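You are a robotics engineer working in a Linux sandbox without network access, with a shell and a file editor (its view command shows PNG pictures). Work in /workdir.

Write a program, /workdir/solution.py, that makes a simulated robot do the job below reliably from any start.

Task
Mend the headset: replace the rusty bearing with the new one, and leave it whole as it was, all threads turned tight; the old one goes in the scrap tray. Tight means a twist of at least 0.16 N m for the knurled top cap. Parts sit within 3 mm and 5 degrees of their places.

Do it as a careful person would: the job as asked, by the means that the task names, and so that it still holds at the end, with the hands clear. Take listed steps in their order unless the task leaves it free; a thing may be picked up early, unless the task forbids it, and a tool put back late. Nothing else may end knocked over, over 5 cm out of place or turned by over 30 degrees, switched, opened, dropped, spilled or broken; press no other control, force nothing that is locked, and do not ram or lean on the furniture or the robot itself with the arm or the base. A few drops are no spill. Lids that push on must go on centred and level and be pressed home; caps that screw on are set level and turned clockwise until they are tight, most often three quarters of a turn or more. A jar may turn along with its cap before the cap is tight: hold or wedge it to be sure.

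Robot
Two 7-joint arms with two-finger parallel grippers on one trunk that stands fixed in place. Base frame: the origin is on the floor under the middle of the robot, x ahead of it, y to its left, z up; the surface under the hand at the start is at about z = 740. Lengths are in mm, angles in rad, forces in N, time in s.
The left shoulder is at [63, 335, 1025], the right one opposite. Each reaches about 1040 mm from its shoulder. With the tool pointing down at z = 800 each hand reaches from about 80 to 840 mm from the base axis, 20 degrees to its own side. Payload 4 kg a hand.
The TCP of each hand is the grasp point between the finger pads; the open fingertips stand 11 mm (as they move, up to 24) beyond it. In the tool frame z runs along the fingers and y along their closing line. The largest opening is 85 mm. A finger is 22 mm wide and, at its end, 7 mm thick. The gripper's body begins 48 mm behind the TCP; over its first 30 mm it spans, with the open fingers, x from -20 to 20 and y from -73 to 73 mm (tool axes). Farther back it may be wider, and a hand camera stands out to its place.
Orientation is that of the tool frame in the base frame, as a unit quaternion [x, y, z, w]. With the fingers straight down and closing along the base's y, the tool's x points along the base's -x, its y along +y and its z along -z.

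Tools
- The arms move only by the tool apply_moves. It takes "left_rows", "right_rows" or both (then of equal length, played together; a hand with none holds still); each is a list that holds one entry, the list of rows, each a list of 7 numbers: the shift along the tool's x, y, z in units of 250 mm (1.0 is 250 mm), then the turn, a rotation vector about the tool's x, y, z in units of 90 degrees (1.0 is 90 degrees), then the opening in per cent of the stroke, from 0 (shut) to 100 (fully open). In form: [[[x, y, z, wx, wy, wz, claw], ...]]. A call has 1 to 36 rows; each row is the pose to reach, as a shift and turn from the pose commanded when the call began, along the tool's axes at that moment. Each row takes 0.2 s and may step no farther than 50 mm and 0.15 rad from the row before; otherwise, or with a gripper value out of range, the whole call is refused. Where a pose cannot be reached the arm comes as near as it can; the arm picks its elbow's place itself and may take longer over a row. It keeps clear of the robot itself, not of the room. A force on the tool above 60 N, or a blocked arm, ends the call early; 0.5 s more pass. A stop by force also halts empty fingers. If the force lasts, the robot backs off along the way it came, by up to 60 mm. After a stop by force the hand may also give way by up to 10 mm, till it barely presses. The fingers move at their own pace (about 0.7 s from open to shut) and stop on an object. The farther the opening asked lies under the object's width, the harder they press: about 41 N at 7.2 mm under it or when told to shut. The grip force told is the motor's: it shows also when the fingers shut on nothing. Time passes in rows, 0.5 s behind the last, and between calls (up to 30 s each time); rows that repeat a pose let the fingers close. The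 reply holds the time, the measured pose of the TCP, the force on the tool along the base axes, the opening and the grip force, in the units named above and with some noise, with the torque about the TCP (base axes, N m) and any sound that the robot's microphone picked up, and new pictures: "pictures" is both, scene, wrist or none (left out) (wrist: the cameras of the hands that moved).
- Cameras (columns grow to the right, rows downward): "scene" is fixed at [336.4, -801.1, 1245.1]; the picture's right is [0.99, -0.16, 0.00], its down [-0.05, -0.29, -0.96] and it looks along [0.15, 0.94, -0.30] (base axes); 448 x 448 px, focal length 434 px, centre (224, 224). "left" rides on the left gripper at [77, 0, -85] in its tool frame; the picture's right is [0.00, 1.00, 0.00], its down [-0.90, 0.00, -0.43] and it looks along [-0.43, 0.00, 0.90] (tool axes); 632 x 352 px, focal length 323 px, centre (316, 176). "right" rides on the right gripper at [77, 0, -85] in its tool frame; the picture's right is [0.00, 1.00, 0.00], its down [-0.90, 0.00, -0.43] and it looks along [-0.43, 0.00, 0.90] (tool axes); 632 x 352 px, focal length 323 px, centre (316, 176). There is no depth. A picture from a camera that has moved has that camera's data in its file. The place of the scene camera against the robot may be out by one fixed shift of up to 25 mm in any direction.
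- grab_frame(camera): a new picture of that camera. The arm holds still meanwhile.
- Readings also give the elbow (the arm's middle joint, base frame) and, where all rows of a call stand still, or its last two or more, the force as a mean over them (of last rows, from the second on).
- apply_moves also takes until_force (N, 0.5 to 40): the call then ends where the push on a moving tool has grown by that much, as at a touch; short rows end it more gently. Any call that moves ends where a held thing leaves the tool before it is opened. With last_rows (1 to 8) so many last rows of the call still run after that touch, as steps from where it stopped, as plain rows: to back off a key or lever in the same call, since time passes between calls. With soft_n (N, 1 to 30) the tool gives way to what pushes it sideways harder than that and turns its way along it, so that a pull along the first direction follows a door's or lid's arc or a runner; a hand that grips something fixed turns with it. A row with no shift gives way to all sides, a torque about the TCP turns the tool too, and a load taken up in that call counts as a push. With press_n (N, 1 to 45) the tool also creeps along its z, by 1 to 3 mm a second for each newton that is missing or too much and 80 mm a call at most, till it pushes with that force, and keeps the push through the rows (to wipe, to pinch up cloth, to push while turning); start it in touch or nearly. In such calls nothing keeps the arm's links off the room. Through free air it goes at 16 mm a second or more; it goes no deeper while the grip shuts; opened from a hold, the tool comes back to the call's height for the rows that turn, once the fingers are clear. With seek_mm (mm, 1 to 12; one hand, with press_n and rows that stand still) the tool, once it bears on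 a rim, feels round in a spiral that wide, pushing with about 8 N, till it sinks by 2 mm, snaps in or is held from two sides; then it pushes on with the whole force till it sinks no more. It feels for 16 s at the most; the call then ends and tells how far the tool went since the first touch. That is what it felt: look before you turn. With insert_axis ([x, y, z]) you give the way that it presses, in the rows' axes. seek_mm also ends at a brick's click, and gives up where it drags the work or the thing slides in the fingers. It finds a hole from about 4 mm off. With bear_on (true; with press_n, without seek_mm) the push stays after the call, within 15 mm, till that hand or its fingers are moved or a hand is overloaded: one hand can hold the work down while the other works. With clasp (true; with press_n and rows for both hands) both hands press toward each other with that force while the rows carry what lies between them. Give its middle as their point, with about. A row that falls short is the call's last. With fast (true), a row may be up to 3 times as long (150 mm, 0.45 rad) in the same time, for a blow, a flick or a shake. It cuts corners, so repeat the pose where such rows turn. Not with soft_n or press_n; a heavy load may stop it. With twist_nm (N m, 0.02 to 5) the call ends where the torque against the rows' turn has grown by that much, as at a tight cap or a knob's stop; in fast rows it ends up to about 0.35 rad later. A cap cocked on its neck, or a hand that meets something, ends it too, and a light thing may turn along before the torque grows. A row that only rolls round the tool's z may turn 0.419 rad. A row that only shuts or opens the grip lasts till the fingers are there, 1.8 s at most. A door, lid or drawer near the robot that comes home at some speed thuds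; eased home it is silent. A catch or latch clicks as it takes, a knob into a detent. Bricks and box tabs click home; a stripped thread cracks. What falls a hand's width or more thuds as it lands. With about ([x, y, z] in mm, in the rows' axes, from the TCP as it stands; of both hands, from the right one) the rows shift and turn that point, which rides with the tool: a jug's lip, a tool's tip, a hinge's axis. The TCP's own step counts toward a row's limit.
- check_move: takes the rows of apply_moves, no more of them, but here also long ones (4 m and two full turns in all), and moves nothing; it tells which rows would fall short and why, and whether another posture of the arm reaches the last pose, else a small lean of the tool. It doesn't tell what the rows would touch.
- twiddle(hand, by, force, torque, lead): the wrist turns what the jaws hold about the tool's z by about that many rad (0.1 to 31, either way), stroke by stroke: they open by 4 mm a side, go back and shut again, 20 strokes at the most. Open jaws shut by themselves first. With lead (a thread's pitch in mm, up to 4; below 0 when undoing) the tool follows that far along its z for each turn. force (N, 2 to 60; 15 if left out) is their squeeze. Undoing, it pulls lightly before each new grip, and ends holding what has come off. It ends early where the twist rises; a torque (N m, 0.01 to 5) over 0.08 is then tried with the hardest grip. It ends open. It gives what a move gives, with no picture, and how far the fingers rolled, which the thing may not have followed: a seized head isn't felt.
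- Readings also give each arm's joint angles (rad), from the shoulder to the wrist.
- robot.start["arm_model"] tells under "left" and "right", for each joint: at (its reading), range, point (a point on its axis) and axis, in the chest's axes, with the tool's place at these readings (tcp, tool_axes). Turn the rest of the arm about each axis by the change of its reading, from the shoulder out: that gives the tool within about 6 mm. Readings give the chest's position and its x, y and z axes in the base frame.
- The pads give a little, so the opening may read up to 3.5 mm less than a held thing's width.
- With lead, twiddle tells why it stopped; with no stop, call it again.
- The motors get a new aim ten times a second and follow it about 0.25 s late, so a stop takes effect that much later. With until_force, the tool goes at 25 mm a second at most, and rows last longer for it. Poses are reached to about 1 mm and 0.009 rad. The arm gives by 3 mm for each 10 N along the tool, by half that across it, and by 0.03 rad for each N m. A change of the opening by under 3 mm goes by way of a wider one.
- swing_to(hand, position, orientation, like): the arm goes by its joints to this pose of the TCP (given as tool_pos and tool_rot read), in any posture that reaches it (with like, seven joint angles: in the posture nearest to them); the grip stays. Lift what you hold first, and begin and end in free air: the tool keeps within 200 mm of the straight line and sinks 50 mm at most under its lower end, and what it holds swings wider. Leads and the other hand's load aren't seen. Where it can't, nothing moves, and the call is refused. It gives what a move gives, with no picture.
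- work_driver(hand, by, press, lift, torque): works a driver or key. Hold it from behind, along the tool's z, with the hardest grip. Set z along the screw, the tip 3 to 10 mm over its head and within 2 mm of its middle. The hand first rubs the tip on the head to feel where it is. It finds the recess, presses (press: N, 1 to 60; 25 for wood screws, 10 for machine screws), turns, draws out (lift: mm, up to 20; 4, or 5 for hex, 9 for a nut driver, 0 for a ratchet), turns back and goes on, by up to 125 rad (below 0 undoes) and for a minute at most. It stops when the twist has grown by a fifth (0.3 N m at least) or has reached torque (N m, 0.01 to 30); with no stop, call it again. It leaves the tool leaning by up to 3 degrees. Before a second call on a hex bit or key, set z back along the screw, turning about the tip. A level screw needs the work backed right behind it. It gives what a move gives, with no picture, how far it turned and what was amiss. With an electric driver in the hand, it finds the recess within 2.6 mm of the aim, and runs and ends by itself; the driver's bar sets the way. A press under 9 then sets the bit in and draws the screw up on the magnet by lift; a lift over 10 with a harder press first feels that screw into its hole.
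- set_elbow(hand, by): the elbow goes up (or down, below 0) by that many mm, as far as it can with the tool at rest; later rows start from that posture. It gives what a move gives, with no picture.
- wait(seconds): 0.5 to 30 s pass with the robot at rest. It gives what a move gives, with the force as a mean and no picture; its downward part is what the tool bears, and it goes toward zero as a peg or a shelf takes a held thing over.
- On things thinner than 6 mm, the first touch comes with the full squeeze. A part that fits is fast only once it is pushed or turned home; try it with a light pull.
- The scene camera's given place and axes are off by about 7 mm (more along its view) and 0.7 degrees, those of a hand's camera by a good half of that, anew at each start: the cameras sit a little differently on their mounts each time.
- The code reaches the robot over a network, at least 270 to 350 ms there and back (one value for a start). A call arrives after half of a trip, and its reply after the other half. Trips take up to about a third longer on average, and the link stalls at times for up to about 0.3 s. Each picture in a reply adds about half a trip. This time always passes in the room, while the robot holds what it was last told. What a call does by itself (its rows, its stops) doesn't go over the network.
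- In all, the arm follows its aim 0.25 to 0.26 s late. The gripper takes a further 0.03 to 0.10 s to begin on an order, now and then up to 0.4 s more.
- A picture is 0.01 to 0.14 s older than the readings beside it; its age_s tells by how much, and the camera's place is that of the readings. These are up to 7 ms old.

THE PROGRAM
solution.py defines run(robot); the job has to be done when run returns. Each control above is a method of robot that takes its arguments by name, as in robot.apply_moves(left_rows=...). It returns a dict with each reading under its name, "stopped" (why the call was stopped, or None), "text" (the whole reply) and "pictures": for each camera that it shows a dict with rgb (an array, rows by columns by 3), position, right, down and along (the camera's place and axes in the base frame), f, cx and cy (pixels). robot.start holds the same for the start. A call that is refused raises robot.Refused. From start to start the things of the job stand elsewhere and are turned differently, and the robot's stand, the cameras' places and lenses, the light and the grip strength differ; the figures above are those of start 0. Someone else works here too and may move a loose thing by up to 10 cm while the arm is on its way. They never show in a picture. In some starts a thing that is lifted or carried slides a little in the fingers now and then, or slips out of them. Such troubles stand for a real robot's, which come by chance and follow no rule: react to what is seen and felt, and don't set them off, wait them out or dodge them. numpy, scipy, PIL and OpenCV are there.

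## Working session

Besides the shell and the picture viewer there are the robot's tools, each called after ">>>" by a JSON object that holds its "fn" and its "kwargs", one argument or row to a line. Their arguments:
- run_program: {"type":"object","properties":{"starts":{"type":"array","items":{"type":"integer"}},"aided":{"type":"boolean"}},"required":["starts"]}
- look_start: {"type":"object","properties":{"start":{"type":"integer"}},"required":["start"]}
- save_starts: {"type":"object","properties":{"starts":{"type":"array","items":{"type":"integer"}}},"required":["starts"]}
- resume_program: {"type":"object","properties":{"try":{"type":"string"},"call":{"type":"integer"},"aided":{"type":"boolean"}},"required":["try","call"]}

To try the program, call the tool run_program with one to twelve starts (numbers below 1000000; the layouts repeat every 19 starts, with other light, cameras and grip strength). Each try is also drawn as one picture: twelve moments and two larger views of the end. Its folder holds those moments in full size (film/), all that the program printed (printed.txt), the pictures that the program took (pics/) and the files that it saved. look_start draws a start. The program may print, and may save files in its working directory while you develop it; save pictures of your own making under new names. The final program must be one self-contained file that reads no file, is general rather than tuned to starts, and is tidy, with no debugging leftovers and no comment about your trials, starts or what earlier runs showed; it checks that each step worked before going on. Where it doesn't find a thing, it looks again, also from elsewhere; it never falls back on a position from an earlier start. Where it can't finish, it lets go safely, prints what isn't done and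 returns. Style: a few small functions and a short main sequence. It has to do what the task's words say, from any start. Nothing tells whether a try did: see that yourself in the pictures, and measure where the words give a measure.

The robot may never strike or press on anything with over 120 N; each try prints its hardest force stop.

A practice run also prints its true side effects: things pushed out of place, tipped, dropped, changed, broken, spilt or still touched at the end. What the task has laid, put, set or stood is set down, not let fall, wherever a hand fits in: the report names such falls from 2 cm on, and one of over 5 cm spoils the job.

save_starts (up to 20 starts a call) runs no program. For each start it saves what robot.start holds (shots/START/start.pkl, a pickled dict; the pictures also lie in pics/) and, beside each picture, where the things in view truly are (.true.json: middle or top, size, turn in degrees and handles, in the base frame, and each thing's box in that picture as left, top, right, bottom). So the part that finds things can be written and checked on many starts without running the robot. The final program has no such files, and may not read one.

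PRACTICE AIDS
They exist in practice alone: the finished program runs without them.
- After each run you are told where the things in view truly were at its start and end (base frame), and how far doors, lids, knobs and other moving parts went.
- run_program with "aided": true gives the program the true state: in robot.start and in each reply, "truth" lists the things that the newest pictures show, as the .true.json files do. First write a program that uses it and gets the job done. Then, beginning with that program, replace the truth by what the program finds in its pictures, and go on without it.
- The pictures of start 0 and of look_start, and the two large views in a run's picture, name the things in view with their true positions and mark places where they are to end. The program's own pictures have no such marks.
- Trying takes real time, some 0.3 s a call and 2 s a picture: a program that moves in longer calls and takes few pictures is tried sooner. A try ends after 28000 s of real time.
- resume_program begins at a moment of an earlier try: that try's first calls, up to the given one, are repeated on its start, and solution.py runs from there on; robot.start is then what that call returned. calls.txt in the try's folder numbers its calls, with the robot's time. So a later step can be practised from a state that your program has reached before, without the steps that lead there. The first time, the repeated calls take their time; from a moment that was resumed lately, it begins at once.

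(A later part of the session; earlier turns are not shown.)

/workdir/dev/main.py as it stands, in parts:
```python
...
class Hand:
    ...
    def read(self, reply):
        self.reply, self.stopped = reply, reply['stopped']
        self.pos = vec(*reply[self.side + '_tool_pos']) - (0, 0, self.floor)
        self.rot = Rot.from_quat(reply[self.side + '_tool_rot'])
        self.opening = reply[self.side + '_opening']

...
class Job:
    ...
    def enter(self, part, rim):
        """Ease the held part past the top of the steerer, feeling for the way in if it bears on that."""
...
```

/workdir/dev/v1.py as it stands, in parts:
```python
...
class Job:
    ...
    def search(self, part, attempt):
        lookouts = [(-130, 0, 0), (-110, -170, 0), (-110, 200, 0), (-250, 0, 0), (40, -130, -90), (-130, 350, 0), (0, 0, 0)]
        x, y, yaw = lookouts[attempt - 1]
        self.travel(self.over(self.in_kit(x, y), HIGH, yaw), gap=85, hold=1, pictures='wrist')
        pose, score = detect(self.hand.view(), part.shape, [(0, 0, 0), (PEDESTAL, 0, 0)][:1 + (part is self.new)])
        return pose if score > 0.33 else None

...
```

>>> {"fn": "run_program", "kwargs": {
  "starts": [101,102,103,104,105,106,107,108,109,110,111,112]
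}}

```text
start 101: the program ran to its end; ended at 898 s after 259 calls; force stops 0; side effects: none; picture: runs/032_start101/film.png
truly, at the start (base frame, mm): new bearing middle [316.0, -170.0, 765.0], turned -90.0 degrees; black dust cover middle [501.0, -40.0, 982.0], turned -90.0 degrees; gold steerer spacer middle [501.0, -40.0, 993.0], turned -90.0 degrees; orange steerer spacer middle [501.0, -40.0, 1003.0], turned -90.0 degrees; teal collar clamp middle [501.0, -33.0, 1019.0], turned -90.0 degrees; knurled top cap middle [501.0, -40.0, 1031.0], turned -90.0 degrees; rusty bearing middle [501.0, -40.0, 972.0], turned -90.0 degrees; scrap tray top [331.0, 300.0, 756.0], turned 90.0 degrees; purple scooter frame middle [501.0, 263.0, 890.0], turned -90.0 degrees
truly, at the end (base frame, mm): new bearing middle [501.0, -40.0, 972.0], turned -87.0 degrees; black dust cover middle [501.0, -40.0, 982.0], turned -89.0 degrees; gold steerer spacer middle [501.0, -40.0, 993.0], turned -89.0 degrees; orange steerer spacer middle [501.0, -40.0, 1003.0], turned -90.0 degrees; teal collar clamp middle [501.0, -34.0, 1019.0], turned -91.0 degrees; knurled top cap middle [501.0, -40.0, 1031.0], turned -88.0 degrees; rusty bearing middle [327.0, 285.0, 759.0], turned -90.0 degrees; scrap tray top [331.0, 300.0, 756.0], turned 90.0 degrees; purple scooter frame middle [501.0, 263.0, 890.0], turned -90.0 degrees
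t 897.5 retries: examine(new bearing)=True

start 102: the program ran to its end; ended at 858 s after 236 calls; force stops 0; side effects: none; picture: runs/032_start102/film.png
truly, at the start (base frame, mm): new bearing middle [466.0, -220.0, 765.0], turned -90.0 degrees; black dust cover middle [651.0, -90.0, 982.0], turned -90.0 degrees; gold steerer spacer middle [651.0, -90.0, 993.0], turned -90.0 degrees; orange steerer spacer middle [651.0, -90.0, 1003.0], turned -90.0 degrees; teal collar clamp middle [651.0, -83.0, 1019.0], turned -90.0 degrees; knurled top cap middle [651.0, -90.0, 1031.0], turned -90.0 degrees; rusty bearing middle [651.0, -90.0, 972.0], turned -90.0 degrees; scrap tray top [481.0, 250.0, 756.0], turned 90.0 degrees; purple scooter frame middle [651.0, 213.0, 890.0], turned -90.0 degrees
truly, at the end (base frame, mm): new bearing middle [651.0, -89.0, 972.0], turned -88.0 degrees; black dust cover middle [651.0, -90.0, 982.0], turned -92.0 degrees; gold steerer spacer middle [651.0, -90.0, 993.0], turned -95.0 degrees; orange steerer spacer middle [651.0, -89.0, 1003.0], turned -90.0 degrees; teal collar clamp middle [651.0, -83.0, 1019.0], turned -91.0 degrees; knurled top cap middle [651.0, -90.0, 1031.0], turned -88.0 degrees; rusty bearing middle [471.0, 236.0, 759.0], turned -89.0 degrees; scrap tray top [481.0, 250.0, 756.0], turned 90.0 degrees; purple scooter frame middle [651.0, 213.0, 890.0], turned -90.0 degrees
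t 857.7 retries: examine(new bearing)=True

start 103: the program ran to its end; ended at 879 s after 276 calls; force stops 0; side effects: none; picture: runs/032_start103/film.png
truly, at the start (base frame, mm): new bearing middle [316.0, -170.0, 765.0], turned -90.0 degrees; black dust cover middle [501.0, -40.0, 982.0], turned -90.0 degrees; gold steerer spacer middle [501.0, -40.0, 993.0], turned -90.0 degrees; orange steerer spacer middle [501.0, -40.0, 1003.0], turned -90.0 degrees; teal collar clamp middle [501.0, -33.0, 1019.0], turned -90.0 degrees; knurled top cap middle [501.0, -40.0, 1031.0], turned -90.0 degrees; rusty bearing middle [501.0, -40.0, 972.0], turned -90.0 degrees; scrap tray top [331.0, 300.0, 756.0], turned 90.0 degrees; purple scooter frame middle [501.0, 263.0, 890.0], turned -90.0 degrees
truly, at the end (base frame, mm): new bearing middle [501.0, -40.0, 972.0], turned -87.0 degrees; black dust cover middle [501.0, -39.0, 982.0], turned -88.0 degrees; gold steerer spacer middle [501.0, -39.0, 993.0], turned -88.0 degrees; orange steerer spacer middle [501.0, -39.0, 1003.0], turned -88.0 degrees; teal collar clamp middle [501.0, -33.0, 1019.0], turned -92.0 degrees; knurled top cap middle [501.0, -40.0, 1031.0], turned -91.0 degrees; rusty bearing middle [325.0, 284.0, 759.0], turned -89.0 degrees; scrap tray top [331.0, 300.0, 756.0], turned 90.0 degrees; purple scooter frame middle [501.0, 263.0, 890.0], turned -90.0 degrees
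t 878.9 retries: examine(new bearing)=True put_on(clamp)@652

start 104: the program ran to its end; ended at 865 s after 259 calls; force stops 0; side effects: none; picture: runs/032_start104/film.png
truly, at the start (base frame, mm): new bearing middle [316.0, -170.0, 765.0], turned -90.0 degrees; black dust cover middle [501.0, -40.0, 982.0], turned -90.0 degrees; gold steerer spacer middle [501.0, -40.0, 993.0], turned -90.0 degrees; orange steerer spacer middle [501.0, -40.0, 1003.0], turned -90.0 degrees; teal collar clamp middle [501.0, -33.0, 1019.0], turned -90.0 degrees; knurled top cap middle [501.0, -40.0, 1031.0], turned -90.0 degrees; rusty bearing middle [501.0, -40.0, 972.0], turned -90.0 degrees; scrap tray top [331.0, 300.0, 756.0], turned 90.0 degrees; purple scooter frame middle [501.0, 263.0, 890.0], turned -90.0 degrees
truly, at the end (base frame, mm): new bearing middle [500.0, -40.0, 972.0], turned -88.0 degrees; black dust cover middle [501.0, -40.0, 982.0], turned -88.0 degrees; gold steerer spacer middle [501.0, -39.0, 993.0], turned -87.0 degrees; orange steerer spacer middle [501.0, -39.0, 1003.0], turned -88.0 degrees; teal collar clamp middle [501.0, -33.0, 1019.0], turned -90.0 degrees; knurled top cap middle [501.0, -40.0, 1031.0], turned -91.0 degrees; rusty bearing middle [324.0, 282.0, 759.0], turned -89.0 degrees; scrap tray top [331.0, 299.0, 756.0], turned 90.0 degrees; purple scooter frame middle [501.0, 263.0, 890.0], turned -90.0 degrees
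t 864.9 retries: examine(new bearing)=True

start 105: the program ran to its end; ended at 834 s after 241 calls; force stops 0; side effects: none; picture: runs/032_start105/film.png
truly, at the start (base frame, mm): new bearing middle [316.0, -120.0, 765.0], turned -90.0 degrees; black dust cover middle [501.0, 10.0, 982.0], turned -90.0 degrees; gold steerer spacer middle [501.0, 10.0, 993.0], turned -90.0 degrees; orange steerer spacer middle [501.0, 10.0, 1003.0], turned -90.0 degrees; teal collar clamp middle [501.0, 17.0, 1019.0], turned -90.0 degrees; knurled top cap middle [501.0, 10.0, 1031.0], turned -90.0 degrees; rusty bearing middle [501.0, 10.0, 972.0], turned -90.0 degrees; scrap tray top [331.0, 350.0, 756.0], turned 90.0 degrees; purple scooter frame middle [501.0, 313.0, 890.0], turned -90.0 degrees
truly, at the end (base frame, mm): new bearing middle [501.0, 10.0, 972.0], turned -89.0 degrees; black dust cover middle [501.0, 11.0, 982.0], turned -88.0 degrees; gold steerer spacer middle [501.0, 10.0, 993.0], turned -89.0 degrees; orange steerer spacer middle [501.0, 10.0, 1003.0], turned -89.0 degrees; teal collar clamp middle [501.0, 17.0, 1019.0], turned -90.0 degrees; knurled top cap middle [501.0, 10.0, 1031.0], turned -88.0 degrees; rusty bearing middle [325.0, 335.0, 759.0], turned -89.0 degrees; scrap tray top [331.0, 350.0, 756.0], turned 90.0 degrees; purple scooter frame middle [501.0, 313.0, 890.0], turned -90.0 degrees
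t 834.2 retries: examine(new bearing)=True

start 106: the program ran to its end; ended at 971 s after 271 calls; force stops 0; side effects: none; picture: runs/032_start106/film.png
truly, at the start (base frame, mm): new bearing middle [316.0, -170.0, 765.0], turned -90.0 degrees; black dust cover middle [501.0, -40.0, 982.0], turned -90.0 degrees; gold steerer spacer middle [501.0, -40.0, 993.0], turned -90.0 degrees; orange steerer spacer middle [501.0, -40.0, 1003.0], turned -90.0 degrees; teal collar clamp middle [501.0, -33.0, 1019.0], turned -90.0 degrees; knurled top cap middle [501.0, -40.0, 1031.0], turned -90.0 degrees; rusty bearing middle [501.0, -40.0, 972.0], turned -90.0 degrees; scrap tray top [331.0, 300.0, 756.0], turned 90.0 degrees; purple scooter frame middle [501.0, 263.0, 890.0], turned -90.0 degrees
truly, at the end (base frame, mm): new bearing middle [502.0, -40.0, 972.0], turned -88.0 degrees; black dust cover middle [501.0, -39.0, 982.0], turned -86.0 degrees; gold steerer spacer middle [501.0, -40.0, 993.0], turned -88.0 degrees; orange steerer spacer middle [501.0, -40.0, 1003.0], turned -75.0 degrees; teal collar clamp middle [501.0, -34.0, 1019.0], turned -90.0 degrees; knurled top cap middle [501.0, -40.0, 1031.0], turned -87.0 degrees; rusty bearing middle [324.0, 282.0, 759.0], turned -87.0 degrees; scrap tray top [331.0, 299.0, 756.0], turned 90.0 degrees; purple scooter frame middle [501.0, 263.0, 890.0], turned -90.0 degrees
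t 970.8 retries: examine(new bearing)=True scrap(rusty bearing)@449 examine(rusty bearing)=True

start 107: the program ran to its end; ended at 953 s after 262 calls; force stops 0; side effects: none; picture: runs/032_start107/film.png
truly, at the start (base frame, mm): new bearing middle [466.0, -220.0, 765.0], turned -90.0 degrees; black dust cover middle [651.0, -90.0, 982.0], turned -90.0 degrees; gold steerer spacer middle [651.0, -90.0, 993.0], turned -90.0 degrees; orange steerer spacer middle [651.0, -90.0, 1003.0], turned -90.0 degrees; teal collar clamp middle [651.0, -83.0, 1019.0], turned -90.0 degrees; knurled top cap middle [651.0, -90.0, 1031.0], turned -90.0 degrees; rusty bearing middle [651.0, -90.0, 972.0], turned -90.0 degrees; scrap tray top [481.0, 250.0, 756.0], turned 90.0 degrees; purple scooter frame middle [651.0, 213.0, 890.0], turned -90.0 degrees
truly, at the end (base frame, mm): new bearing middle [651.0, -90.0, 972.0], turned -88.0 degrees; black dust cover middle [651.0, -89.0, 982.0], turned -89.0 degrees; gold steerer spacer middle [651.0, -90.0, 993.0], turned -86.0 degrees; orange steerer spacer middle [651.0, -89.0, 1003.0], turned -78.0 degrees; teal collar clamp middle [651.0, -84.0, 1019.0], turned -90.0 degrees; knurled top cap middle [441.0, 10.0, 763.0], turned -160.0 degrees; rusty bearing middle [471.0, 235.0, 759.0], turned -90.0 degrees; scrap tray top [481.0, 250.0, 756.0], turned 90.0 degrees; purple scooter frame middle [651.0, 213.0, 890.0], turned -90.0 degrees
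Stopped, as the top cap is not to be seen. Not done: put on the top cap, tighten the top cap
t 952.4 retries: examine(new bearing)=True put_on(top cap)@713 examine(top cap)=True turn_over(top cap)=None examine(top cap)=False examine(top cap)=False examine(top cap)=False examine(top cap)=False examine(top cap)=False examine(top cap)=False

start 108: the program ran to its end; ended at 872 s after 260 calls; force stops 0; side effects: none; picture: runs/032_start108/film.png
truly, at the start (base frame, mm): new bearing middle [416.0, -220.0, 765.0], turned -90.0 degrees; black dust cover middle [601.0, -90.0, 982.0], turned -90.0 degrees; gold steerer spacer middle [601.0, -90.0, 993.0], turned -90.0 degrees; orange steerer spacer middle [601.0, -90.0, 1003.0], turned -90.0 degrees; teal collar clamp middle [601.0, -83.0, 1019.0], turned -90.0 degrees; knurled top cap middle [601.0, -90.0, 1031.0], turned -90.0 degrees; rusty bearing middle [601.0, -90.0, 972.0], turned -90.0 degrees; scrap tray top [431.0, 250.0, 756.0], turned 90.0 degrees; purple scooter frame middle [601.0, 213.0, 890.0], turned -90.0 degrees; scrap tray middle [431.0, 250.0, 764.0], turned -90.0 degrees
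truly, at the end (base frame, mm): new bearing middle [601.0, -90.0, 972.0], turned -87.0 degrees; black dust cover middle [601.0, -89.0, 982.0], turned -88.0 degrees; gold steerer spacer middle [601.0, -90.0, 993.0], turned -88.0 degrees; orange steerer spacer middle [601.0, -90.0, 1003.0], turned -88.0 degrees; teal collar clamp middle [601.0, -83.0, 1019.0], turned -91.0 degrees; knurled top cap middle [601.0, -90.0, 1031.0], turned -90.0 degrees; rusty bearing middle [423.0, 236.0, 759.0], turned -90.0 degrees; scrap tray top [431.0, 250.0, 756.0], turned 90.0 degrees; purple scooter frame middle [601.0, 213.0, 890.0], turned -90.0 degrees
t 872.0 retries: examine(new bearing)=True

start 109: the program ran to its end; ended at 872 s after 266 calls; force stops 0; side effects: none; picture: runs/032_start109/film.png
truly, at the start (base frame, mm): new bearing middle [416.0, -170.0, 765.0], turned -90.0 degrees; black dust cover middle [601.0, -40.0, 982.0], turned -90.0 degrees; gold steerer spacer middle [601.0, -40.0, 993.0], turned -90.0 degrees; orange steerer spacer middle [601.0, -40.0, 1003.0], turned -90.0 degrees; teal collar clamp middle [601.0, -33.0, 1019.0], turned -90.0 degrees; knurled top cap middle [601.0, -40.0, 1031.0], turned -90.0 degrees; rusty bearing middle [601.0, -40.0, 972.0], turned -90.0 degrees; scrap tray top [431.0, 300.0, 756.0], turned 90.0 degrees; purple scooter frame middle [601.0, 263.0, 890.0], turned -90.0 degrees
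truly, at the end (base frame, mm): new bearing middle [601.0, -40.0, 972.0], turned -88.0 degrees; black dust cover middle [601.0, -40.0, 982.0], turned -84.0 degrees; gold steerer spacer middle [601.0, -40.0, 993.0], turned -89.0 degrees; orange steerer spacer middle [601.0, -40.0, 1003.0], turned -91.0 degrees; teal collar clamp middle [601.0, -33.0, 1019.0], turned -91.0 degrees; knurled top cap middle [601.0, -40.0, 1031.0], turned -89.0 degrees; rusty bearing middle [425.0, 285.0, 759.0], turned -90.0 degrees; scrap tray top [431.0, 300.0, 756.0], turned 90.0 degrees; purple scooter frame middle [601.0, 263.0, 890.0], turned -90.0 degrees
t 871.5 retries: examine(new bearing)=True

start 110: the program ran to its end; ended at 934 s after 380 calls; force stops 0; side effects: none; picture: runs/032_start110/film.png
truly, at the start (base frame, mm): new bearing middle [366.0, -320.0, 765.0], turned -90.0 degrees; black dust cover middle [551.0, -189.0, 982.0], turned -90.0 degrees; gold steerer spacer middle [551.0, -189.0, 993.0], turned -90.0 degrees; orange steerer spacer middle [551.0, -189.0, 1003.0], turned -90.0 degrees; teal collar clamp middle [551.0, -183.0, 1019.0], turned -90.0 degrees; knurled top cap middle [551.0, -189.0, 1031.0], turned -90.0 degrees; rusty bearing middle [551.0, -189.0, 972.0], turned -90.0 degrees; scrap tray top [381.0, 150.0, 756.0], turned 90.0 degrees; purple scooter frame middle [551.0, 113.0, 890.0], turned -90.0 degrees; headset kit board middle [466.0, -20.0, 800.0], turned -90.0 degrees; scrap tray middle [381.0, 150.0, 764.0], turned -90.0 degrees
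truly, at the end (base frame, mm): new bearing middle [366.0, -320.0, 765.0], turned -90.0 degrees; blue compression ring middle [350.0, -239.0, 754.0], turned -91.0 degrees; black dust cover middle [471.0, -396.0, 763.0], turned -90.0 degrees; gold steerer spacer middle [472.0, -396.0, 757.0], turned -91.0 degrees; orange steerer spacer middle [370.0, -69.0, 757.0], turned -90.0 degrees; teal collar clamp middle [401.0, -394.0, 763.0], turned -90.0 degrees; knurled top cap middle [446.0, -321.0, 766.0], turned -92.0 degrees; rusty bearing middle [436.0, -68.0, 755.0], turned -88.0 degrees; scrap tray top [381.0, 150.0, 756.0], turned 90.0 degrees; purple scooter frame middle [551.0, 113.0, 890.0], turned -90.0 degrees
Stopped, as the rusty bearing could not be put in its place. Not done: scrap the rusty bearing, put on the new bearing, put on the compression ring, put on the dust cover, put on the gold spacer, put on the orange spacer, put on the clamp, put on the top cap, tighten the top cap
t 933.6 retries: examine(new bearing)=True take_off(gold spacer)@325 park(gold spacer)@352 park(gold spacer)@363 park(compression ring)@440 park(compression ring)@451 scrap(rusty bearing)@509 scrap(rusty bearing)@542 scrap(rusty bearing)@568 scrap(rusty bearing)@594 scrap(rusty bearing)@618 scrap(rusty bearing)@642 scrap(rusty bearing)@674 scrap(rusty bearing)@701 scrap(rusty bearing)@728 scrap(rusty bearing)@754 scrap(rusty bearing)@785 scrap(rusty bearing)@809 scrap(rusty bearing)@836 scrap(rusty bearing)@864 scrap(rusty bearing)@892 scrap(rusty bearing)@918

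start 111: the program ran to its end; ended at 961 s after 290 calls; force stops 0; side effects: none; picture: runs/032_start111/film.png
truly, at the start (base frame, mm): new bearing middle [316.0, -120.0, 765.0], turned -90.0 degrees; black dust cover middle [501.0, 10.0, 982.0], turned -90.0 degrees; gold steerer spacer middle [501.0, 10.0, 993.0], turned -90.0 degrees; orange steerer spacer middle [501.0, 10.0, 1003.0], turned -90.0 degrees; teal collar clamp middle [501.0, 17.0, 1019.0], turned -90.0 degrees; knurled top cap middle [501.0, 10.0, 1031.0], turned -90.0 degrees; rusty bearing middle [501.0, 10.0, 972.0], turned -90.0 degrees; scrap tray top [331.0, 350.0, 756.0], turned 90.0 degrees; purple scooter frame middle [501.0, 313.0, 890.0], turned -90.0 degrees; headset kit board middle [416.0, 180.0, 800.0], turned -90.0 degrees; scrap tray middle [331.0, 350.0, 764.0], turned -90.0 degrees
truly, at the end (base frame, mm): new bearing middle [501.0, 10.0, 972.0], turned -88.0 degrees; black dust cover middle [501.0, 11.0, 982.0], turned -89.0 degrees; gold steerer spacer middle [501.0, 11.0, 993.0], turned -89.0 degrees; orange steerer spacer middle [501.0, 11.0, 1003.0], turned -89.0 degrees; teal collar clamp middle [501.0, 17.0, 1019.0], turned -90.0 degrees; knurled top cap middle [501.0, 10.0, 1031.0], turned -92.0 degrees; rusty bearing middle [326.0, 335.0, 759.0], turned 108.0 degrees; scrap tray top [331.0, 350.0, 756.0], turned 90.0 degrees; purple scooter frame middle [501.0, 313.0, 890.0], turned -90.0 degrees
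t 960.8 retries: examine(new bearing)=False examine(new bearing)=True scrap(rusty bearing)@458 examine(rusty bearing)=True pick_up(rusty bearing)@500 examine(rusty bearing)=False examine(rusty bearing)=True

start 112: the program ran to its end; ended at 715 s after 194 calls; force stops 0; side effects: none; picture: runs/032_start112/film.png
truly, at the start (base frame, mm): new bearing middle [466.0, -220.0, 765.0], turned -90.0 degrees; black dust cover middle [651.0, -90.0, 982.0], turned -90.0 degrees; gold steerer spacer middle [651.0, -90.0, 993.0], turned -90.0 degrees; orange steerer spacer middle [651.0, -90.0, 1003.0], turned -90.0 degrees; teal collar clamp middle [651.0, -83.0, 1019.0], turned -90.0 degrees; knurled top cap middle [651.0, -90.0, 1031.0], turned -90.0 degrees; rusty bearing middle [651.0, -90.0, 972.0], turned -90.0 degrees; scrap tray top [481.0, 250.0, 756.0], turned 90.0 degrees; purple scooter frame middle [651.0, 213.0, 890.0], turned -90.0 degrees
truly, at the end (base frame, mm): new bearing middle [651.0, -89.0, 972.0], turned -88.0 degrees; blue compression ring middle [651.0, -90.0, 978.0], turned -80.0 degrees; black dust cover middle [471.0, 95.0, 763.0], turned -80.0 degrees; gold steerer spacer middle [471.0, 95.0, 757.0], turned -80.0 degrees; orange steerer spacer middle [470.0, 31.0, 757.0], turned -90.0 degrees; teal collar clamp middle [502.0, -294.0, 763.0], turned -90.0 degrees; knurled top cap middle [545.0, -220.0, 766.0], turned -93.0 degrees; rusty bearing middle [472.0, 236.0, 759.0], turned -88.0 degrees; scrap tray top [481.0, 250.0, 756.0], turned 90.0 degrees; purple scooter frame middle [651.0, 213.0, 890.0], turned -90.0 degrees
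Stopped, as the compression ring is not to be seen. Not done: put on the compression ring, put on the dust cover, put on the gold spacer, put on the orange spacer, put on the clamp, put on the top cap, tighten the top cap
t 714.6 retries: examine(new bearing)=True take_off(rusty bearing)@431 put_on(compression ring)@553 put_on(compression ring)@614
```

```bash
cd /workdir; awk '/> put_on\(compression/{c++} c>=1' runs/032_start112/trace.txt | cut -c1-160 | sed -n 1,75p; grep -B22 -A14 "< take_off = False" runs/032_start112/trace.txt | cut -c1-150
```

```text
 > put_on(compression ring)
  #138 t516.9    [650.8, -90.5, 319.1] [-20.0, -0.1] F 0.8  op 35.6   PIC38
    held [-0.9, -0.2, 23.2] tilt 0.00
  > enter(compression ring,276)
   #139 t523.2   until_f=4 [651.9, -90.0, 294.9] [-20.0, -0.1] F 0.3  op 35.6 row 12 : TOUCH  
   #140 t525.0   until_f=4 [651.6, -89.8, 295.1] [-20.0, -0.1] F 1.6  op 35.6 row 4 : TOUCH  
   #141 t542.4   press_n=8 seek_mm=4 [656.1, -89.9, 290.5] [-22.0, -0.0] F 7.9  op 35.2  ['the right tool went since the first touch: [4.5, -0.2, -3.6]'] 
  < enter = True
  #142 t545.7   until_f=9 [656.1, -91.2, 256.3] [-20.5, -0.1] F 1.3  op 35.2 row 12 : TOUCH  
  #143 t547.3    [657.5, -91.1, 256.4] [-20.6, -0.0] F 0.9  op 49.9   
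  #144 t549.0    [656.9, -90.7, 320.0] [-20.0, -0.1] F 0.7  op 49.9   
  > feel_top(compression ring)
   #145 t550.4    [651.2, -89.9, 321.3] [-20.0, -0.1] F 0.8  op 32.7   PIC39
   #146 t553.4   until_f=5 [652.1, -90.0, 298.0] [-20.0, -0.1] F 1.5  op 34.3 row 9 : TOUCH  
  < feel_top = 277.08
 < put_on = False
 > feel_top(compression ring)
  #147 t554.6    [651.7, -89.8, 316.0] [-20.0, -0.3] F 0.6  op 32.8 row 2 : the held thing left the tool  PIC40
  #148 t557.5   until_f=5 [651.7, -89.9, 296.1] [-20.2, -0.5] F 0.6  op 34.7 row 8 : TOUCH  
 < feel_top = 275.18
 > take_off(compression ring,275.18)
  > straddle(compression ring,270.58)
   #149 t559.0    [651.6, -89.4, 298.9] [-20.2, -0.2] F 0.2  op 49.3   
   #150 t560.0    [651.6, -91.2, 297.9] [-19.7, 0.2] F 0.7  op 49.3   
   #151 t561.0   until_f=8 [652.1, -90.1, 293.4] [-20.1, 0.0] F 0.5  op 49.3   
  #152 t562.5    [651.9, -90.2, 293.7] [-20.1, 0.1] F 0.7  op 35.1   
  #153 t565.3   until_f=20 [652.0, -90.0, 320.4] [-19.7, -0.2] F 0.2  op 35.1   
 < take_off = True
 > put_on(compression ring)
  #154 t566.6    [652.0, -90.1, 320.8] [-19.7, -0.2] F 0.9  op 35.1   PIC41
    held [-2.3, -0.0, 25.0] tilt -16.50
  > enter(compression ring,276)
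   #155 t570.4   until_f=4 [652.2, -90.1, 319.3] [-20.2, 0.9] F 0.6  op 35.1   
   #156 t571.5   until_f=4 [652.1, -90.2, 319.5] [-20.2, 0.8] F 0.7  op 35.1   
   #157 t572.6   until_f=4 [652.1, -90.2, 319.5] [-20.2, 0.8] F 0.6  op 35.1   
   #158 t574.7   until_f=4 [651.6, -90.0, 312.1] [-20.2, 0.9] F 1.0  op 35.1   
   #159 t590.5   press_n=8 seek_mm=4 [651.4, -90.2, 285.1] [-20.4, 0.5] F 2.5  op 34.6 row 2 : it sank and bears again, or is held from two sides ['the right to
  < enter = True
  #160 t592.6   until_f=9 [653.8, -91.1, 269.7] [-19.9, 6.9] F 2.2  op 34.6   
  #161 t594.1   until_f=9 [653.8, -91.1, 269.5] [-20.4, 6.8] F 3.3  op 34.6   
  #162 t595.7   until_f=9 [653.9, -91.1, 269.6] [-20.4, 7.1] F 3.5  op 34.6   
  #163 t596.8   until_f=9 [653.9, -91.2, 269.6] [-20.4, 7.0] F 3.3  op 34.6   
  #164 t597.8   until_f=9 [653.9, -91.2, 269.6] [-20.4, 7.0] F 3.2  op 34.6   
  #165 t598.9   until_f=9 [653.9, -91.2, 269.6] [-20.4, 7.0] F 3.7  op 34.6   
  #166 t599.9   until_f=9 [653.9, -91.2, 269.6] [-20.4, 7.0] F 2.7  op 34.6   
  #167 t601.0   until_f=9 [653.9, -91.2, 269.6] [-20.4, 7.0] F 2.9  op 34.6   
  #168 t602.1   until_f=9 [653.9, -91.2, 269.6] [-20.4, 7.0] F 3.2  op 34.6   
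  #169 t603.6    [653.2, -91.6, 269.7] [-20.5, 7.0] F 0.9  op 50.0   
  #170 t604.7    [653.3, -91.5, 271.5] [-20.4, 7.0] F 0.7  op 50.0   
  #171 t605.8    [653.3, -91.5, 271.7] [-20.4, 7.0] F 1.1  op 50.0   
  #172 t606.8    [653.3, -91.5, 271.7] [-20.4, 7.0] F 0.1  op 50.0   
  > feel_top(compression ring)
   #173 t608.5    [653.2, -91.0, 271.5] [-20.4, 7.0] F 1.5  op 34.6   PIC42
   #174 t609.7    [653.2, -91.0, 271.5] [-20.4, 7.0] F 2.5  op 34.6   PIC43
   #175 t611.0    [653.2, -91.0, 271.5] [-20.4, 7.0] F 2.8  op 34.6   PIC44
   #176 t614.0   until_f=5 [652.0, -90.3, 247.3] [-20.0, 1.7] F 1.3  op 34.6 row 9 : TOUCH  
  < feel_top = 224.08
 < put_on = False
 > feel_top(compression ring)
  #177 t615.5    [651.4, -90.4, 322.1] [-20.0, -0.3] F 1.0  op 34.6   PIC45
  #178 t622.4   until_f=5 [651.4, -90.3, 246.9] [-20.0, -0.1] F 1.7  op 34.6 row 22 : TOUCH  
 < feel_top = 223.68
 #179 t623.9    [651.6, -90.6, 246.9] [-20.0, 0.1] F 0.9  op 49.4   
 #180 t626.0    [651.9, -90.3, 319.9] [-20.0, -0.2] F 0.6  op 49.4   
 > pick_up(compression ring)
  > locate(compression ring)
   #181 t628.9    [500.7, -90.1, 239.9] [-20.0, -0.1] F 0.4  op 85.5   PIC46
   #182 t635.2    [461.9, 90.0, 210.1] [-20.0, -0.1] F 0.7  op 85.5   PIC47
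   #183 t642.5    [482.5, -260.6, 209.8] [-19.9, 0.1] F 1.1  op 85.5   PIC48
   #184 t648.6    [500.7, 0.5, 89.3] [-19.8, -25.1] F 0.7  op 85.5   PIC49
   #185 t654.4    [501.5, 190.7, 89.1] [-19.8, -25.1] F 0.8  op 85.5   PIC50
   #186 t664.3    [506.4, -90.0, 199.7] [-156.6, -0.0] F 1.0  op 85.5   
   #187 t670.0    [662.5, -219.9, 199.8] [-269.8, 0.1] F 1.0  op 85.5   PIC51
   #188 t678.0    [503.4, 190.1, 149.5] [-290.2, 0.1] F 1.0  op 85.5   PIC52
   #189 t688.9    [539.6, -140.7, 319.7] [-154.8, -10.0] F 0.7  op 85.5   
   < confirm = True
     pose [572.4, -294.6, 0.0, 0.0, 0.0] flipped False TRUE None
  < set_down = True
 < park = True
> find_tray()
 #97 t410.3    [439.3, 157.5, 169.1] [-20.0, 0.1] F 0.8  op 47.7   PIC29
 > look_for(scrap tray,spot_tray)
 < look_for = [484.5, 252.1]
> bring(rusty bearing,scrap)
 > feel_top(rusty bearing)
  #98 t415.1    [652.3, -90.8, 323.2] [-20.1, 0.2] F 1.0  op 32.9   PIC30
  #99 t420.8   until_f=5 [652.4, -89.5, 247.0] [-20.1, 0.2] F 0.9  op 32.9 row 22 : TOUCH  
 < feel_top = 223.78
 > take_off(rusty bearing,223.78)
  > straddle(rusty bearing,219.40)
   #100 t422.3    [652.3, -89.2, 249.2] [-20.1, 0.2] F 1.0  op 53.5   
   #101 t423.3    [652.2, -90.9, 248.9] [-20.1, 0.2] F 1.7  op 53.5   
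   #102 t424.6   until_f=8 [651.4, -90.3, 241.5] [-19.8, -0.2] F 0.2  op 53.5   
  #103 t426.0    [651.4, -90.4, 241.7] [-19.8, -0.2] F 0.9  op 40.2   
  #104 t428.4   until_f=20 [652.3, -90.9, 272.2] [-19.8, -0.2] F 1.4  op 29.6 row 8 : the held thing left the tool  
  #105 t429.9    [652.2, -90.8, 272.4] [-19.8, -0.2] F 0.3  op 53.6   
  #106 t431.3    [651.8, -90.3, 319.5] [-19.7, -0.1] F 0.8  op 53.6   
 < take_off = False
 > feel_top(rusty bearing)
  #107 t432.6    [651.4, -90.0, 322.8] [-19.8, 0.1] F 0.6  op 33.0   PIC31
  #108 t438.3   until_f=5 [651.8, -90.6, 247.1] [-20.0, -0.2] F 1.0  op 33.0 row 22 : TOUCH  
 < feel_top = 223.88
 > take_off(rusty bearing,223.88)
  > straddle(rusty bearing,219.40)
   #109 t439.7    [651.8, -90.4, 249.3] [-20.0, -0.2] F 0.3  op 53.8   
   #110 t440.8    [652.0, -90.5, 249.6] [-20.0, 0.1] F 1.2  op 53.8   
   #111 t442.0   until_f=8 [651.5, -90.4, 241.3] [-20.0, 0.2] F 1.5  op 53.8   
   #112 t443.3    [652.0, -90.0, 241.3] [-20.0, 0.3] F 0.9  op 53.8   
   #113 t444.6    [651.9, -89.9, 242.0] [-20.0, -0.2] F 0.6  op 53.8   
  #114 t446.0    [651.8, -89.9, 242.0] [-20.0, -0.2] F 0.4  op 40.1   
  #115 t450.1   until_f=20 [651.1, -89.6, 318.9] [-20.0, 0.5] F 0.6  op 40.1   
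 < take_off = True
```

```bash
cd /workdir; awk '/> take_off\(orange/{c++} c>=1' runs/032_start110/trace.txt | cut -c1-160 | sed -n 8,72p; awk '/> scrap\(/{c++} c>=1' runs/032_start110/trace.txt | cut -c1-160 | sed -n 1,24p
```

```text
 < take_off = True
 > park(orange spacer)
  > set_down(orange spacer,[371.3, -68.6],0)
   #59 t303.1    [370.1, -66.7, 38.2] [-19.9, -0.1] F 0.7  op 35.9   
   #60 t305.2   until_f=3 [369.3, -68.7, 23.2] [-19.9, 0.0] F 0.8  op 35.9 row 6 : TOUCH  
   #61 t306.7    [369.5, -68.8, 23.2] [-19.9, -0.1] F 2.0  op 47.5   
   #62 t308.2    [370.4, -68.5, 73.4] [-20.3, 0.1] F 0.6  op 47.5   PIC20
   < confirm = True
     pose [370.8, -68.1, 0.0, 0.0, 0.0] flipped False TRUE None
  < set_down = True
 < park = True
> bring(gold spacer,park)
 > feel_top(gold spacer)
  #63 t312.8    [553.7, -190.2, 322.9] [-20.2, 0.2] F 0.7  op 32.7   PIC21
  #64 t316.3   until_f=5 [552.1, -187.4, 286.0] [-20.2, 0.1] F 0.4  op 32.7 row 11 : TOUCH  
 < feel_top = 262.88
 > take_off(gold spacer,262.88)
  > straddle(gold spacer,253.28)
   #65 t317.8    [552.2, -187.2, 288.3] [-20.2, 0.1] F 0.4  op 50.0   
   #66 t318.9    [551.1, -188.4, 288.2] [-19.7, -0.3] F 1.5  op 50.0   
   #67 t320.3   until_f=8 [551.1, -188.2, 276.2] [-19.7, -0.3] F 1.1  op 50.0   
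  #68 t321.8    [550.9, -189.2, 276.7] [-19.7, 0.5] F 3.5  op 28.5   
  #69 t323.3    [551.7, -188.4, 276.3] [-20.1, 0.1] F 1.1  op 49.1   
  #70 t324.8    [550.3, -188.2, 319.6] [-20.3, 0.0] F 1.0  op 49.1   
 < take_off = False
 > feel_top(gold spacer)
  #71 t326.0    [551.4, -189.1, 321.4] [-20.1, 0.1] F 0.9  op 31.8   PIC22
  #72 t330.5   until_f=5 [552.1, -188.2, 269.1] [-19.8, 0.1] F 1.2  op 32.5 row 16 : TOUCH  
 < feel_top = 245.98
 > take_off(gold spacer,245.98)
  > straddle(gold spacer,236.40)
   #73 t331.9    [552.1, -188.3, 271.2] [-19.8, 0.0] F 1.1  op 49.1   
   #74 t333.0    [552.1, -188.2, 271.1] [-20.3, -0.2] F 0.7  op 49.1   
   #75 t334.4   until_f=8 [552.3, -188.0, 258.8] [-20.3, -0.2] F 1.0  op 49.1   
   #76 t335.7    [551.3, -188.6, 259.2] [-19.8, 0.1] F 0.9  op 49.1   
  #77 t337.2    [551.2, -189.1, 259.3] [-19.8, 0.0] F 2.6  op 35.9   
  #78 t340.7   until_f=20 [550.5, -187.7, 320.1] [-19.7, 0.0] F 0.7  op 35.9   
 < take_off = True
 > park(gold spacer)
  > set_down(gold spacer,[371.2, -3.6],0)
   #79 t344.8    [379.2, -47.3, 69.1] [-20.3, 0.1] F 0.5  op 35.9   
   #80 t345.9    [380.3, -47.6, 69.1] [-20.3, 0.1] F 0.1  op 35.9   
   #81 t346.9    [381.0, -46.5, 69.9] [-20.2, 0.0] F 0.5  op 35.9   
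   #82 t348.0   until_f=3 [380.8, -46.5, 69.7] [-20.3, 0.1] F 1.3  op 35.9   
   #83 t349.1   until_f=3 [381.7, -45.3, 68.9] [-20.7, -0.4] F 0.3  op 35.9   
   #84 t350.3   until_f=3 [381.5, -45.3, 66.8] [-20.3, 0.3] F 1.1  op 35.9   
    #85 t351.5    [381.7, -45.4, 67.0] [-20.3, 0.3] F 0.6  op 35.9   PIC23
     held [-0.9, 0.9, 23.4] tilt 0.00
  < set_down = False
 < park = False
 > park(gold spacer)
  > set_down(gold spacer,[371.2, -3.6],0)
   #86 t355.8    [383.2, -45.8, 70.3] [-20.7, 0.2] F 0.3  op 35.9   
   #87 t357.1    [381.7, -44.5, 70.0] [-20.2, 0.5] F 1.0  op 35.9   
   #88 t358.4    [382.6, -45.5, 69.9] [-20.7, 0.4] F 0.8  op 35.9   
   #89 t359.5   until_f=3 [384.0, -45.1, 70.3] [-20.7, 0.2] F 1.2  op 35.9   
   #90 t360.5   until_f=3 [383.7, -44.5, 69.0] [-21.2, 0.5] F 0.5  op 35.9   
   #91 t361.6   until_f=3 [384.2, -44.4, 68.8] [-21.2, 0.1] F 0.7  op 35.9   
    #92 t362.8    [384.5, -44.4, 69.0] [-21.2, 0.1] F 0.3  op 35.9   PIC24
     held [-0.9, 1.1, 23.4] tilt 0.00
  < set_down = False
 < park = False
 > park(gold spacer)
  > set_down(gold spacer,[471.6, -393.5],0)
   #93 t369.2    [466.8, -392.9, 38.4] [-20.0, -0.2] F 0.4  op 35.9   
 > scrap(rusty bearing)
  > set_down(rusty bearing,[372.0, 111.8],4)
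   #145 t490.0    [389.2, -43.5, 69.6] [-20.1, 0.3] F 0.5  op 40.5   
   #146 t491.1    [389.1, -43.9, 69.7] [-20.0, 0.2] F 1.3  op 40.5   
   #147 t492.1    [390.2, -43.7, 71.1] [-20.0, 0.2] F 0.9  op 40.5   
   #148 t493.1   until_f=3 [390.9, -42.5, 70.8] [-20.5, 0.0] F 1.4  op 40.5   
   #149 t494.4   until_f=3 [390.7, -41.4, 70.5] [-20.5, 0.3] F 0.9  op 40.5   
   #150 t495.4   until_f=3 [390.4, -41.3, 70.2] [-20.5, 0.5] F 1.0  op 40.5   
    #151 t496.8    [390.5, -41.3, 70.3] [-20.5, 0.5] F 0.7  op 40.5   PIC37
     held [-0.9, 0.9, 25.0] tilt 0.00
  < set_down = False
  > find_tray()
   #152 t500.0    [390.8, -41.2, 71.0] [-20.5, 0.5] F 0.7  op 40.5   PIC38
   #153 t501.3    [390.5, -41.3, 72.1] [-20.5, 0.5] F 1.1  op 40.5   PIC39
   #154 t502.5    [390.3, -40.2, 72.9] [-20.5, 0.5] F 0.9  op 40.5   PIC40
   > look_for(scrap tray,spot_tray)
    #155 t505.8    [420.6, -51.9, 375.6] [-10.6, 0.0] F 0.8  op 40.5   PIC41
    #156 t507.2    [424.0, -52.3, 379.0] [-10.1, 0.1] F 0.3  op 40.5   PIC42
    #157 t508.6    [420.6, -50.5, 375.8] [-10.0, 0.1] F 1.1  op 40.5   PIC43
   < look_for = [388.3, 153.1]
 < scrap = False
 > scrap(rusty bearing)
  > set_down(rusty bearing,[377.2, 136.4],4)
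   #158 t513.6    [394.9, -42.2, 73.7] [-20.4, -0.2] F 1.2  op 40.5   
```

```bash
cd /workdir; cat > dev/st.py <<'E'
import re,glob,sys,collections
C=collections.Counter()
for f in sorted(sum((glob.glob(f'/workdir/runs/{p}*/trace.txt') for p in sys.argv[1:]),[])):
    T=open(f).read().split('\n')
    ax=[l for l in T if 'mount' in l and 'axis' in l]
    if not ax: continue
    ax=re.search(r'axis (\[[^\]]*\])',ax[-1]).group(1)
    for i,l in enumerate(T):
        if '> enter(' in l:
            j=i+1
            while '< enter' not in T[j]: j+=1
            k=j+1
            while k<len(T) and '#' in T[k] and 'until_f' in T[k]: k+=1
            name=l.split('(')[1].split(',')[0]; C[name]+=1
            n=sum('TOUCH' in t for t in T[i+1:j]); m=sum('TOUCH' in t for t in T[j+1:k])
            if (n>0 and name!='top cap') or j-i>2 or m>1:
                print(f.split('/')[-2],name[:8],ax,T[i-1].strip()[5:],'|',' '.join(re.search(r'\[[^\]]*\]',t).group(0).replace(' ','')+('T' if 'TOUCH' in t else 'S' if 'seek' in t else '') for t in T[i+1:k] if '#' in t)[:150])
print(C)
E
python3 dev/st.py 025 028 029 031 032; sed -n 1,8p runs/032_start110/trace.txt | cut -c1-150;  sed -n 1,6p runs/032_start109/trace.txt | cut -c1-150
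```

```text
025_start29 gold spa [500.7, 9.4] [-0.3, -1.1, 23.3] tilt 0.00 | [500.6,10.1,296.5]T [0.0,0.0,0.9999999999999999]S
025_start29 orange s [500.7, 9.4] [-1.0, -1.2, 23.2] tilt 0.00 | [500.5,10.8,297.1]T [0.00034782539165339,0.001969011556198788,0.9999980010034961]S
025_start29 clamp [500.7, 9.4] [0.1, -0.1, 23.0] tilt 0.00 | [501.0,10.0,297.3]T [0.0056851029099645334,0.0027725378723472355,0.9999799961192471]S
025_start34 gold spa [551.7, -189.4] [-0.9, 0.1, 23.0] tilt 0.00 | [550.3,-190.4,297.6]T [0.003939377578342623,-0.0006918906812723592,0.9999920012638007]S
025_start34 orange s [551.7, -189.4] [-0.2, 0.4, 23.2] tilt 0.00 | [550.9,-190.0,296.6]T [0.0032423496440311876,-0.004633641476488467,0.9999840081398566]S
025_start34 clamp [551.7, -189.4] [0.9, 0.5, 22.6] tilt 0.00 | [551.6,-189.7,297.5]T [0.004245252349443085,-0.0014084154825673573,0.9999899970491294]S
028_start23 dust cov [600.1, -38.8] [0.4, 0.2, 16.7] tilt 0.00 | [600.4,-38.1,287.3]T [598.9,-38.1,285.2]T [599.9,-38.5,284.0]T [601.0,-38.8,242.5]
028_start23 clamp [600.1, -38.8] [0.2, -1.1, 22.9] tilt 0.00 | [600.4,-39.4,297.0]T [600.9,-39.3,290.0] [600.4,-39.8,278.8]
028_start23 top cap [600.1, -38.8] [-0.5, -0.1, 19.9] tilt 0.00 | [598.4,-37.7,305.4]T [598.8,-37.5,305.2]T [599.9,-38.8,301.1]S
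028_start39 compress [551.7, -140.0] [-0.0, -0.3, 23.1] tilt 0.00 | [552.7,-139.6,296.8]T [552.4,-139.6,296.6]T [553.5,-140.9,247.0]S
028_start39 dust cov [551.7, -140.0] [1.7, -1.2, 14.9] tilt 0.00 | [552.9,-140.5,281.1] [552.9,-140.8,278.9]T [552.9,-140.8,278.5]T [553.4,-141.1,277.1]T
028_start39 orange s [551.7, -140.0] [-0.6, -0.4, 23.0] tilt 0.00 | [552.4,-139.8,296.3]T [551.8,-140.2,289.5] [551.9,-140.2,268.5]
028_start43 clamp [650.3, -139.9] [0.5, -0.6, 23.0] tilt 0.00 | [650.5,-140.8,296.9]T [650.9,-140.3,297.1]T [650.7,-140.9,278.8]S
028_start59 dust cov [549.9, -88.7] [-0.0, 0.3, 16.8] tilt 0.00 | [550.1,-88.9,286.6]T [550.1,-89.0,241.9]
028_start59 gold spa [549.9, -88.7] [-0.1, 0.4, 23.0] tilt 0.00 | [550.3,-89.1,296.1]T [550.3,-89.4,289.3] [550.4,-89.3,258.7]
029_start35 dust cov [501.1, 9.7] [-1.1, -0.9, 16.6] tilt 0.00 | [498.6,11.4,286.4]T [499.5,10.6,284.2]T [499.0,10.7,284.6]T [499.9,10.6,283.7]T
031_start8 orange s [500.3, -39.7] [0.5, -0.6, 23.0] tilt 0.00 | [500.6,-39.1,296.2]T [500.4,-39.9,288.9] [500.7,-39.7,268.7]
031_start8 clamp [500.3, -39.7] [1.1, -0.7, 23.0] tilt 0.00 | [501.2,-40.5,297.4]T [501.1,-40.8,297.2]T [500.8,-41.3,278.8]S
032_start101 compress [499.7, -39.1] [-0.7, -0.4, 23.3] tilt 0.00 | [499.2,-38.1,297.8]T [498.7,-38.5,296.8]T [502.1,-39.7,292.1]S [500.7,-39.2,287.1]T [501.1,-39.5,246.8]
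032_start101 gold spa [499.7, -39.1] [0.5, -0.2, 23.2] tilt 0.00 | [500.6,-39.9,296.2]T [500.4,-39.7,296.1]T [501.5,-39.6,258.6]S
032_start101 orange s [499.7, -39.1] [-0.6, -0.2, 23.3] tilt 0.00 | [500.5,-38.5,296.8]T [500.3,-38.3,296.9]T [500.0,-39.2,268.3]S
032_start102 gold spa [650.3, -90.0] [0.1, -0.9, 23.4] tilt 0.00 | [651.2,-89.6,296.5]T [651.2,-89.5,296.1]T [651.6,-90.4,258.6]S
032_start103 compress [500.4, -38.8] [-0.8, 0.3, 23.2] tilt 0.00 | [500.4,-38.8,296.3]T [500.3,-38.7,288.8] [500.3,-39.1,247.0]
032_start103 orange s [500.4, -38.8] [0.7, 0.2, 23.6] tilt 0.00 | [501.1,-39.1,296.6]T [501.2,-39.3,289.3] [501.2,-39.3,268.9]
032_start103 clamp [500.4, -38.8] [-0.3, -0.8, 23.2] tilt 0.00 | [501.2,-39.1,296.3]T [501.1,-38.7,296.5]T [501.2,-39.1,278.7]S
032_start104 gold spa [500.8, -40.5] [1.0, -1.1, 23.3] tilt 0.00 | [502.4,-39.9,296.7]T [502.3,-40.0,289.3] [502.5,-39.9,259.2]
032_start104 clamp [500.8, -40.5] [-0.7, -0.4, 22.9] tilt 0.00 | [501.0,-40.3,296.3]T [501.0,-40.5,288.7] [501.1,-40.6,278.6]
032_start105 clamp [501.7, 10.8] [-1.2, 0.6, 23.1] tilt 0.00 | [501.1,11.2,296.9]T [501.0,11.3,297.0]T [500.7,10.9,278.7]S
032_start106 dust cov [500.5, -40.5] [-0.4, -1.4, 16.4] tilt 0.00 | [501.3,-40.0,286.3]T [501.2,-39.4,240.9]
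032_start106 clamp [500.5, -40.5] [0.8, -0.2, 23.2] tilt 0.00 | [501.3,-41.5,296.9]T [501.7,-41.9,297.0]T [501.1,-42.1,278.6]S
032_start107 compress [650.6, -89.0] [-1.0, 0.4, 23.4] tilt 0.00 | [649.7,-89.0,296.6]T [649.8,-89.3,295.4]T [650.8,-89.6,247.2]S
032_start107 clamp [650.6, -89.0] [-0.4, -0.4, 23.3] tilt 0.00 | [651.4,-88.8,297.6]T [650.9,-89.4,297.2]T [650.4,-89.9,279.2]S
032_start109 dust cov [601.6, -40.1] [0.9, -0.3, 15.9] tilt 0.00 | [602.2,-39.9,286.8]T [602.4,-39.9,286.8]T [599.6,-40.3,277.2]S [600.7,-40.4,242.2]
032_start111 dust cov [500.8, 11.4] [1.3, 0.7, 17.2] tilt 0.00 | [502.1,10.0,286.0]T [502.3,10.3,242.0]
032_start111 gold spa [500.8, 11.4] [0.4, 0.6, 23.2] tilt 0.00 | [501.1,11.0,296.7]T [501.0,11.1,296.9]T [501.1,10.6,259.1]S
032_start111 clamp [500.8, 11.4] [0.4, -0.5, 23.2] tilt 0.00 | [501.3,10.0,297.4]T [501.4,10.0,297.0]T [501.3,9.8,278.8]S
032_start112 compress [651.7, -90.1] [-0.9, -0.2, 23.2] tilt 0.00 | [651.9,-90.0,294.9]T [651.6,-89.8,295.1]T [656.1,-89.9,290.5]S [656.1,-91.2,256.3]T
032_start112 compress [651.7, -90.1] [-2.3, -0.0, 25.0] tilt -16.50 | [652.2,-90.1,319.3] [652.1,-90.2,319.5] [652.1,-90.2,319.5] [651.6,-90.0,312.1] [651.4,-90.2,285.1]S [653.8,-91.1,269.7] [653.8,-91.1,269.5] [653.9,-9
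Counter({'compression ring': 22, 'new bearing': 21, 'dust cover': 21, 'clamp': 21, 'gold spacer': 20, 'orange spacer': 20, 'top cap': 19})
> survey()
 #1 t4.5 L   [430.3, 587.8, 451.4] [-250.3, 0.0] F 0.9  op 85.3   
 > look_for(holder,spot_holder)
 < look_for = [444.5, -323.0, 0.0, 0.0, 0.0]
 > look_for(top cap,spot_cap)
 < look_for = [547.7, -190.0, 278.0, 0.0, 0.0]
 > look_for(scrap tray,spot_tray)
 < look_for = [377.6, 145.0]
> survey()
 #1 t3.9 L   [429.9, 589.6, 450.0] [-250.0, 0.1] F 0.6  op 85.2   
 > look_for(holder,spot_holder)
 < look_for = [489.7, -165.5, 0.0, 0.0, 0.0]
 > look_for(top cap,spot_cap)
 < look_for = [595.8, -36.4, 278.0, 0.0, 0.0]
```

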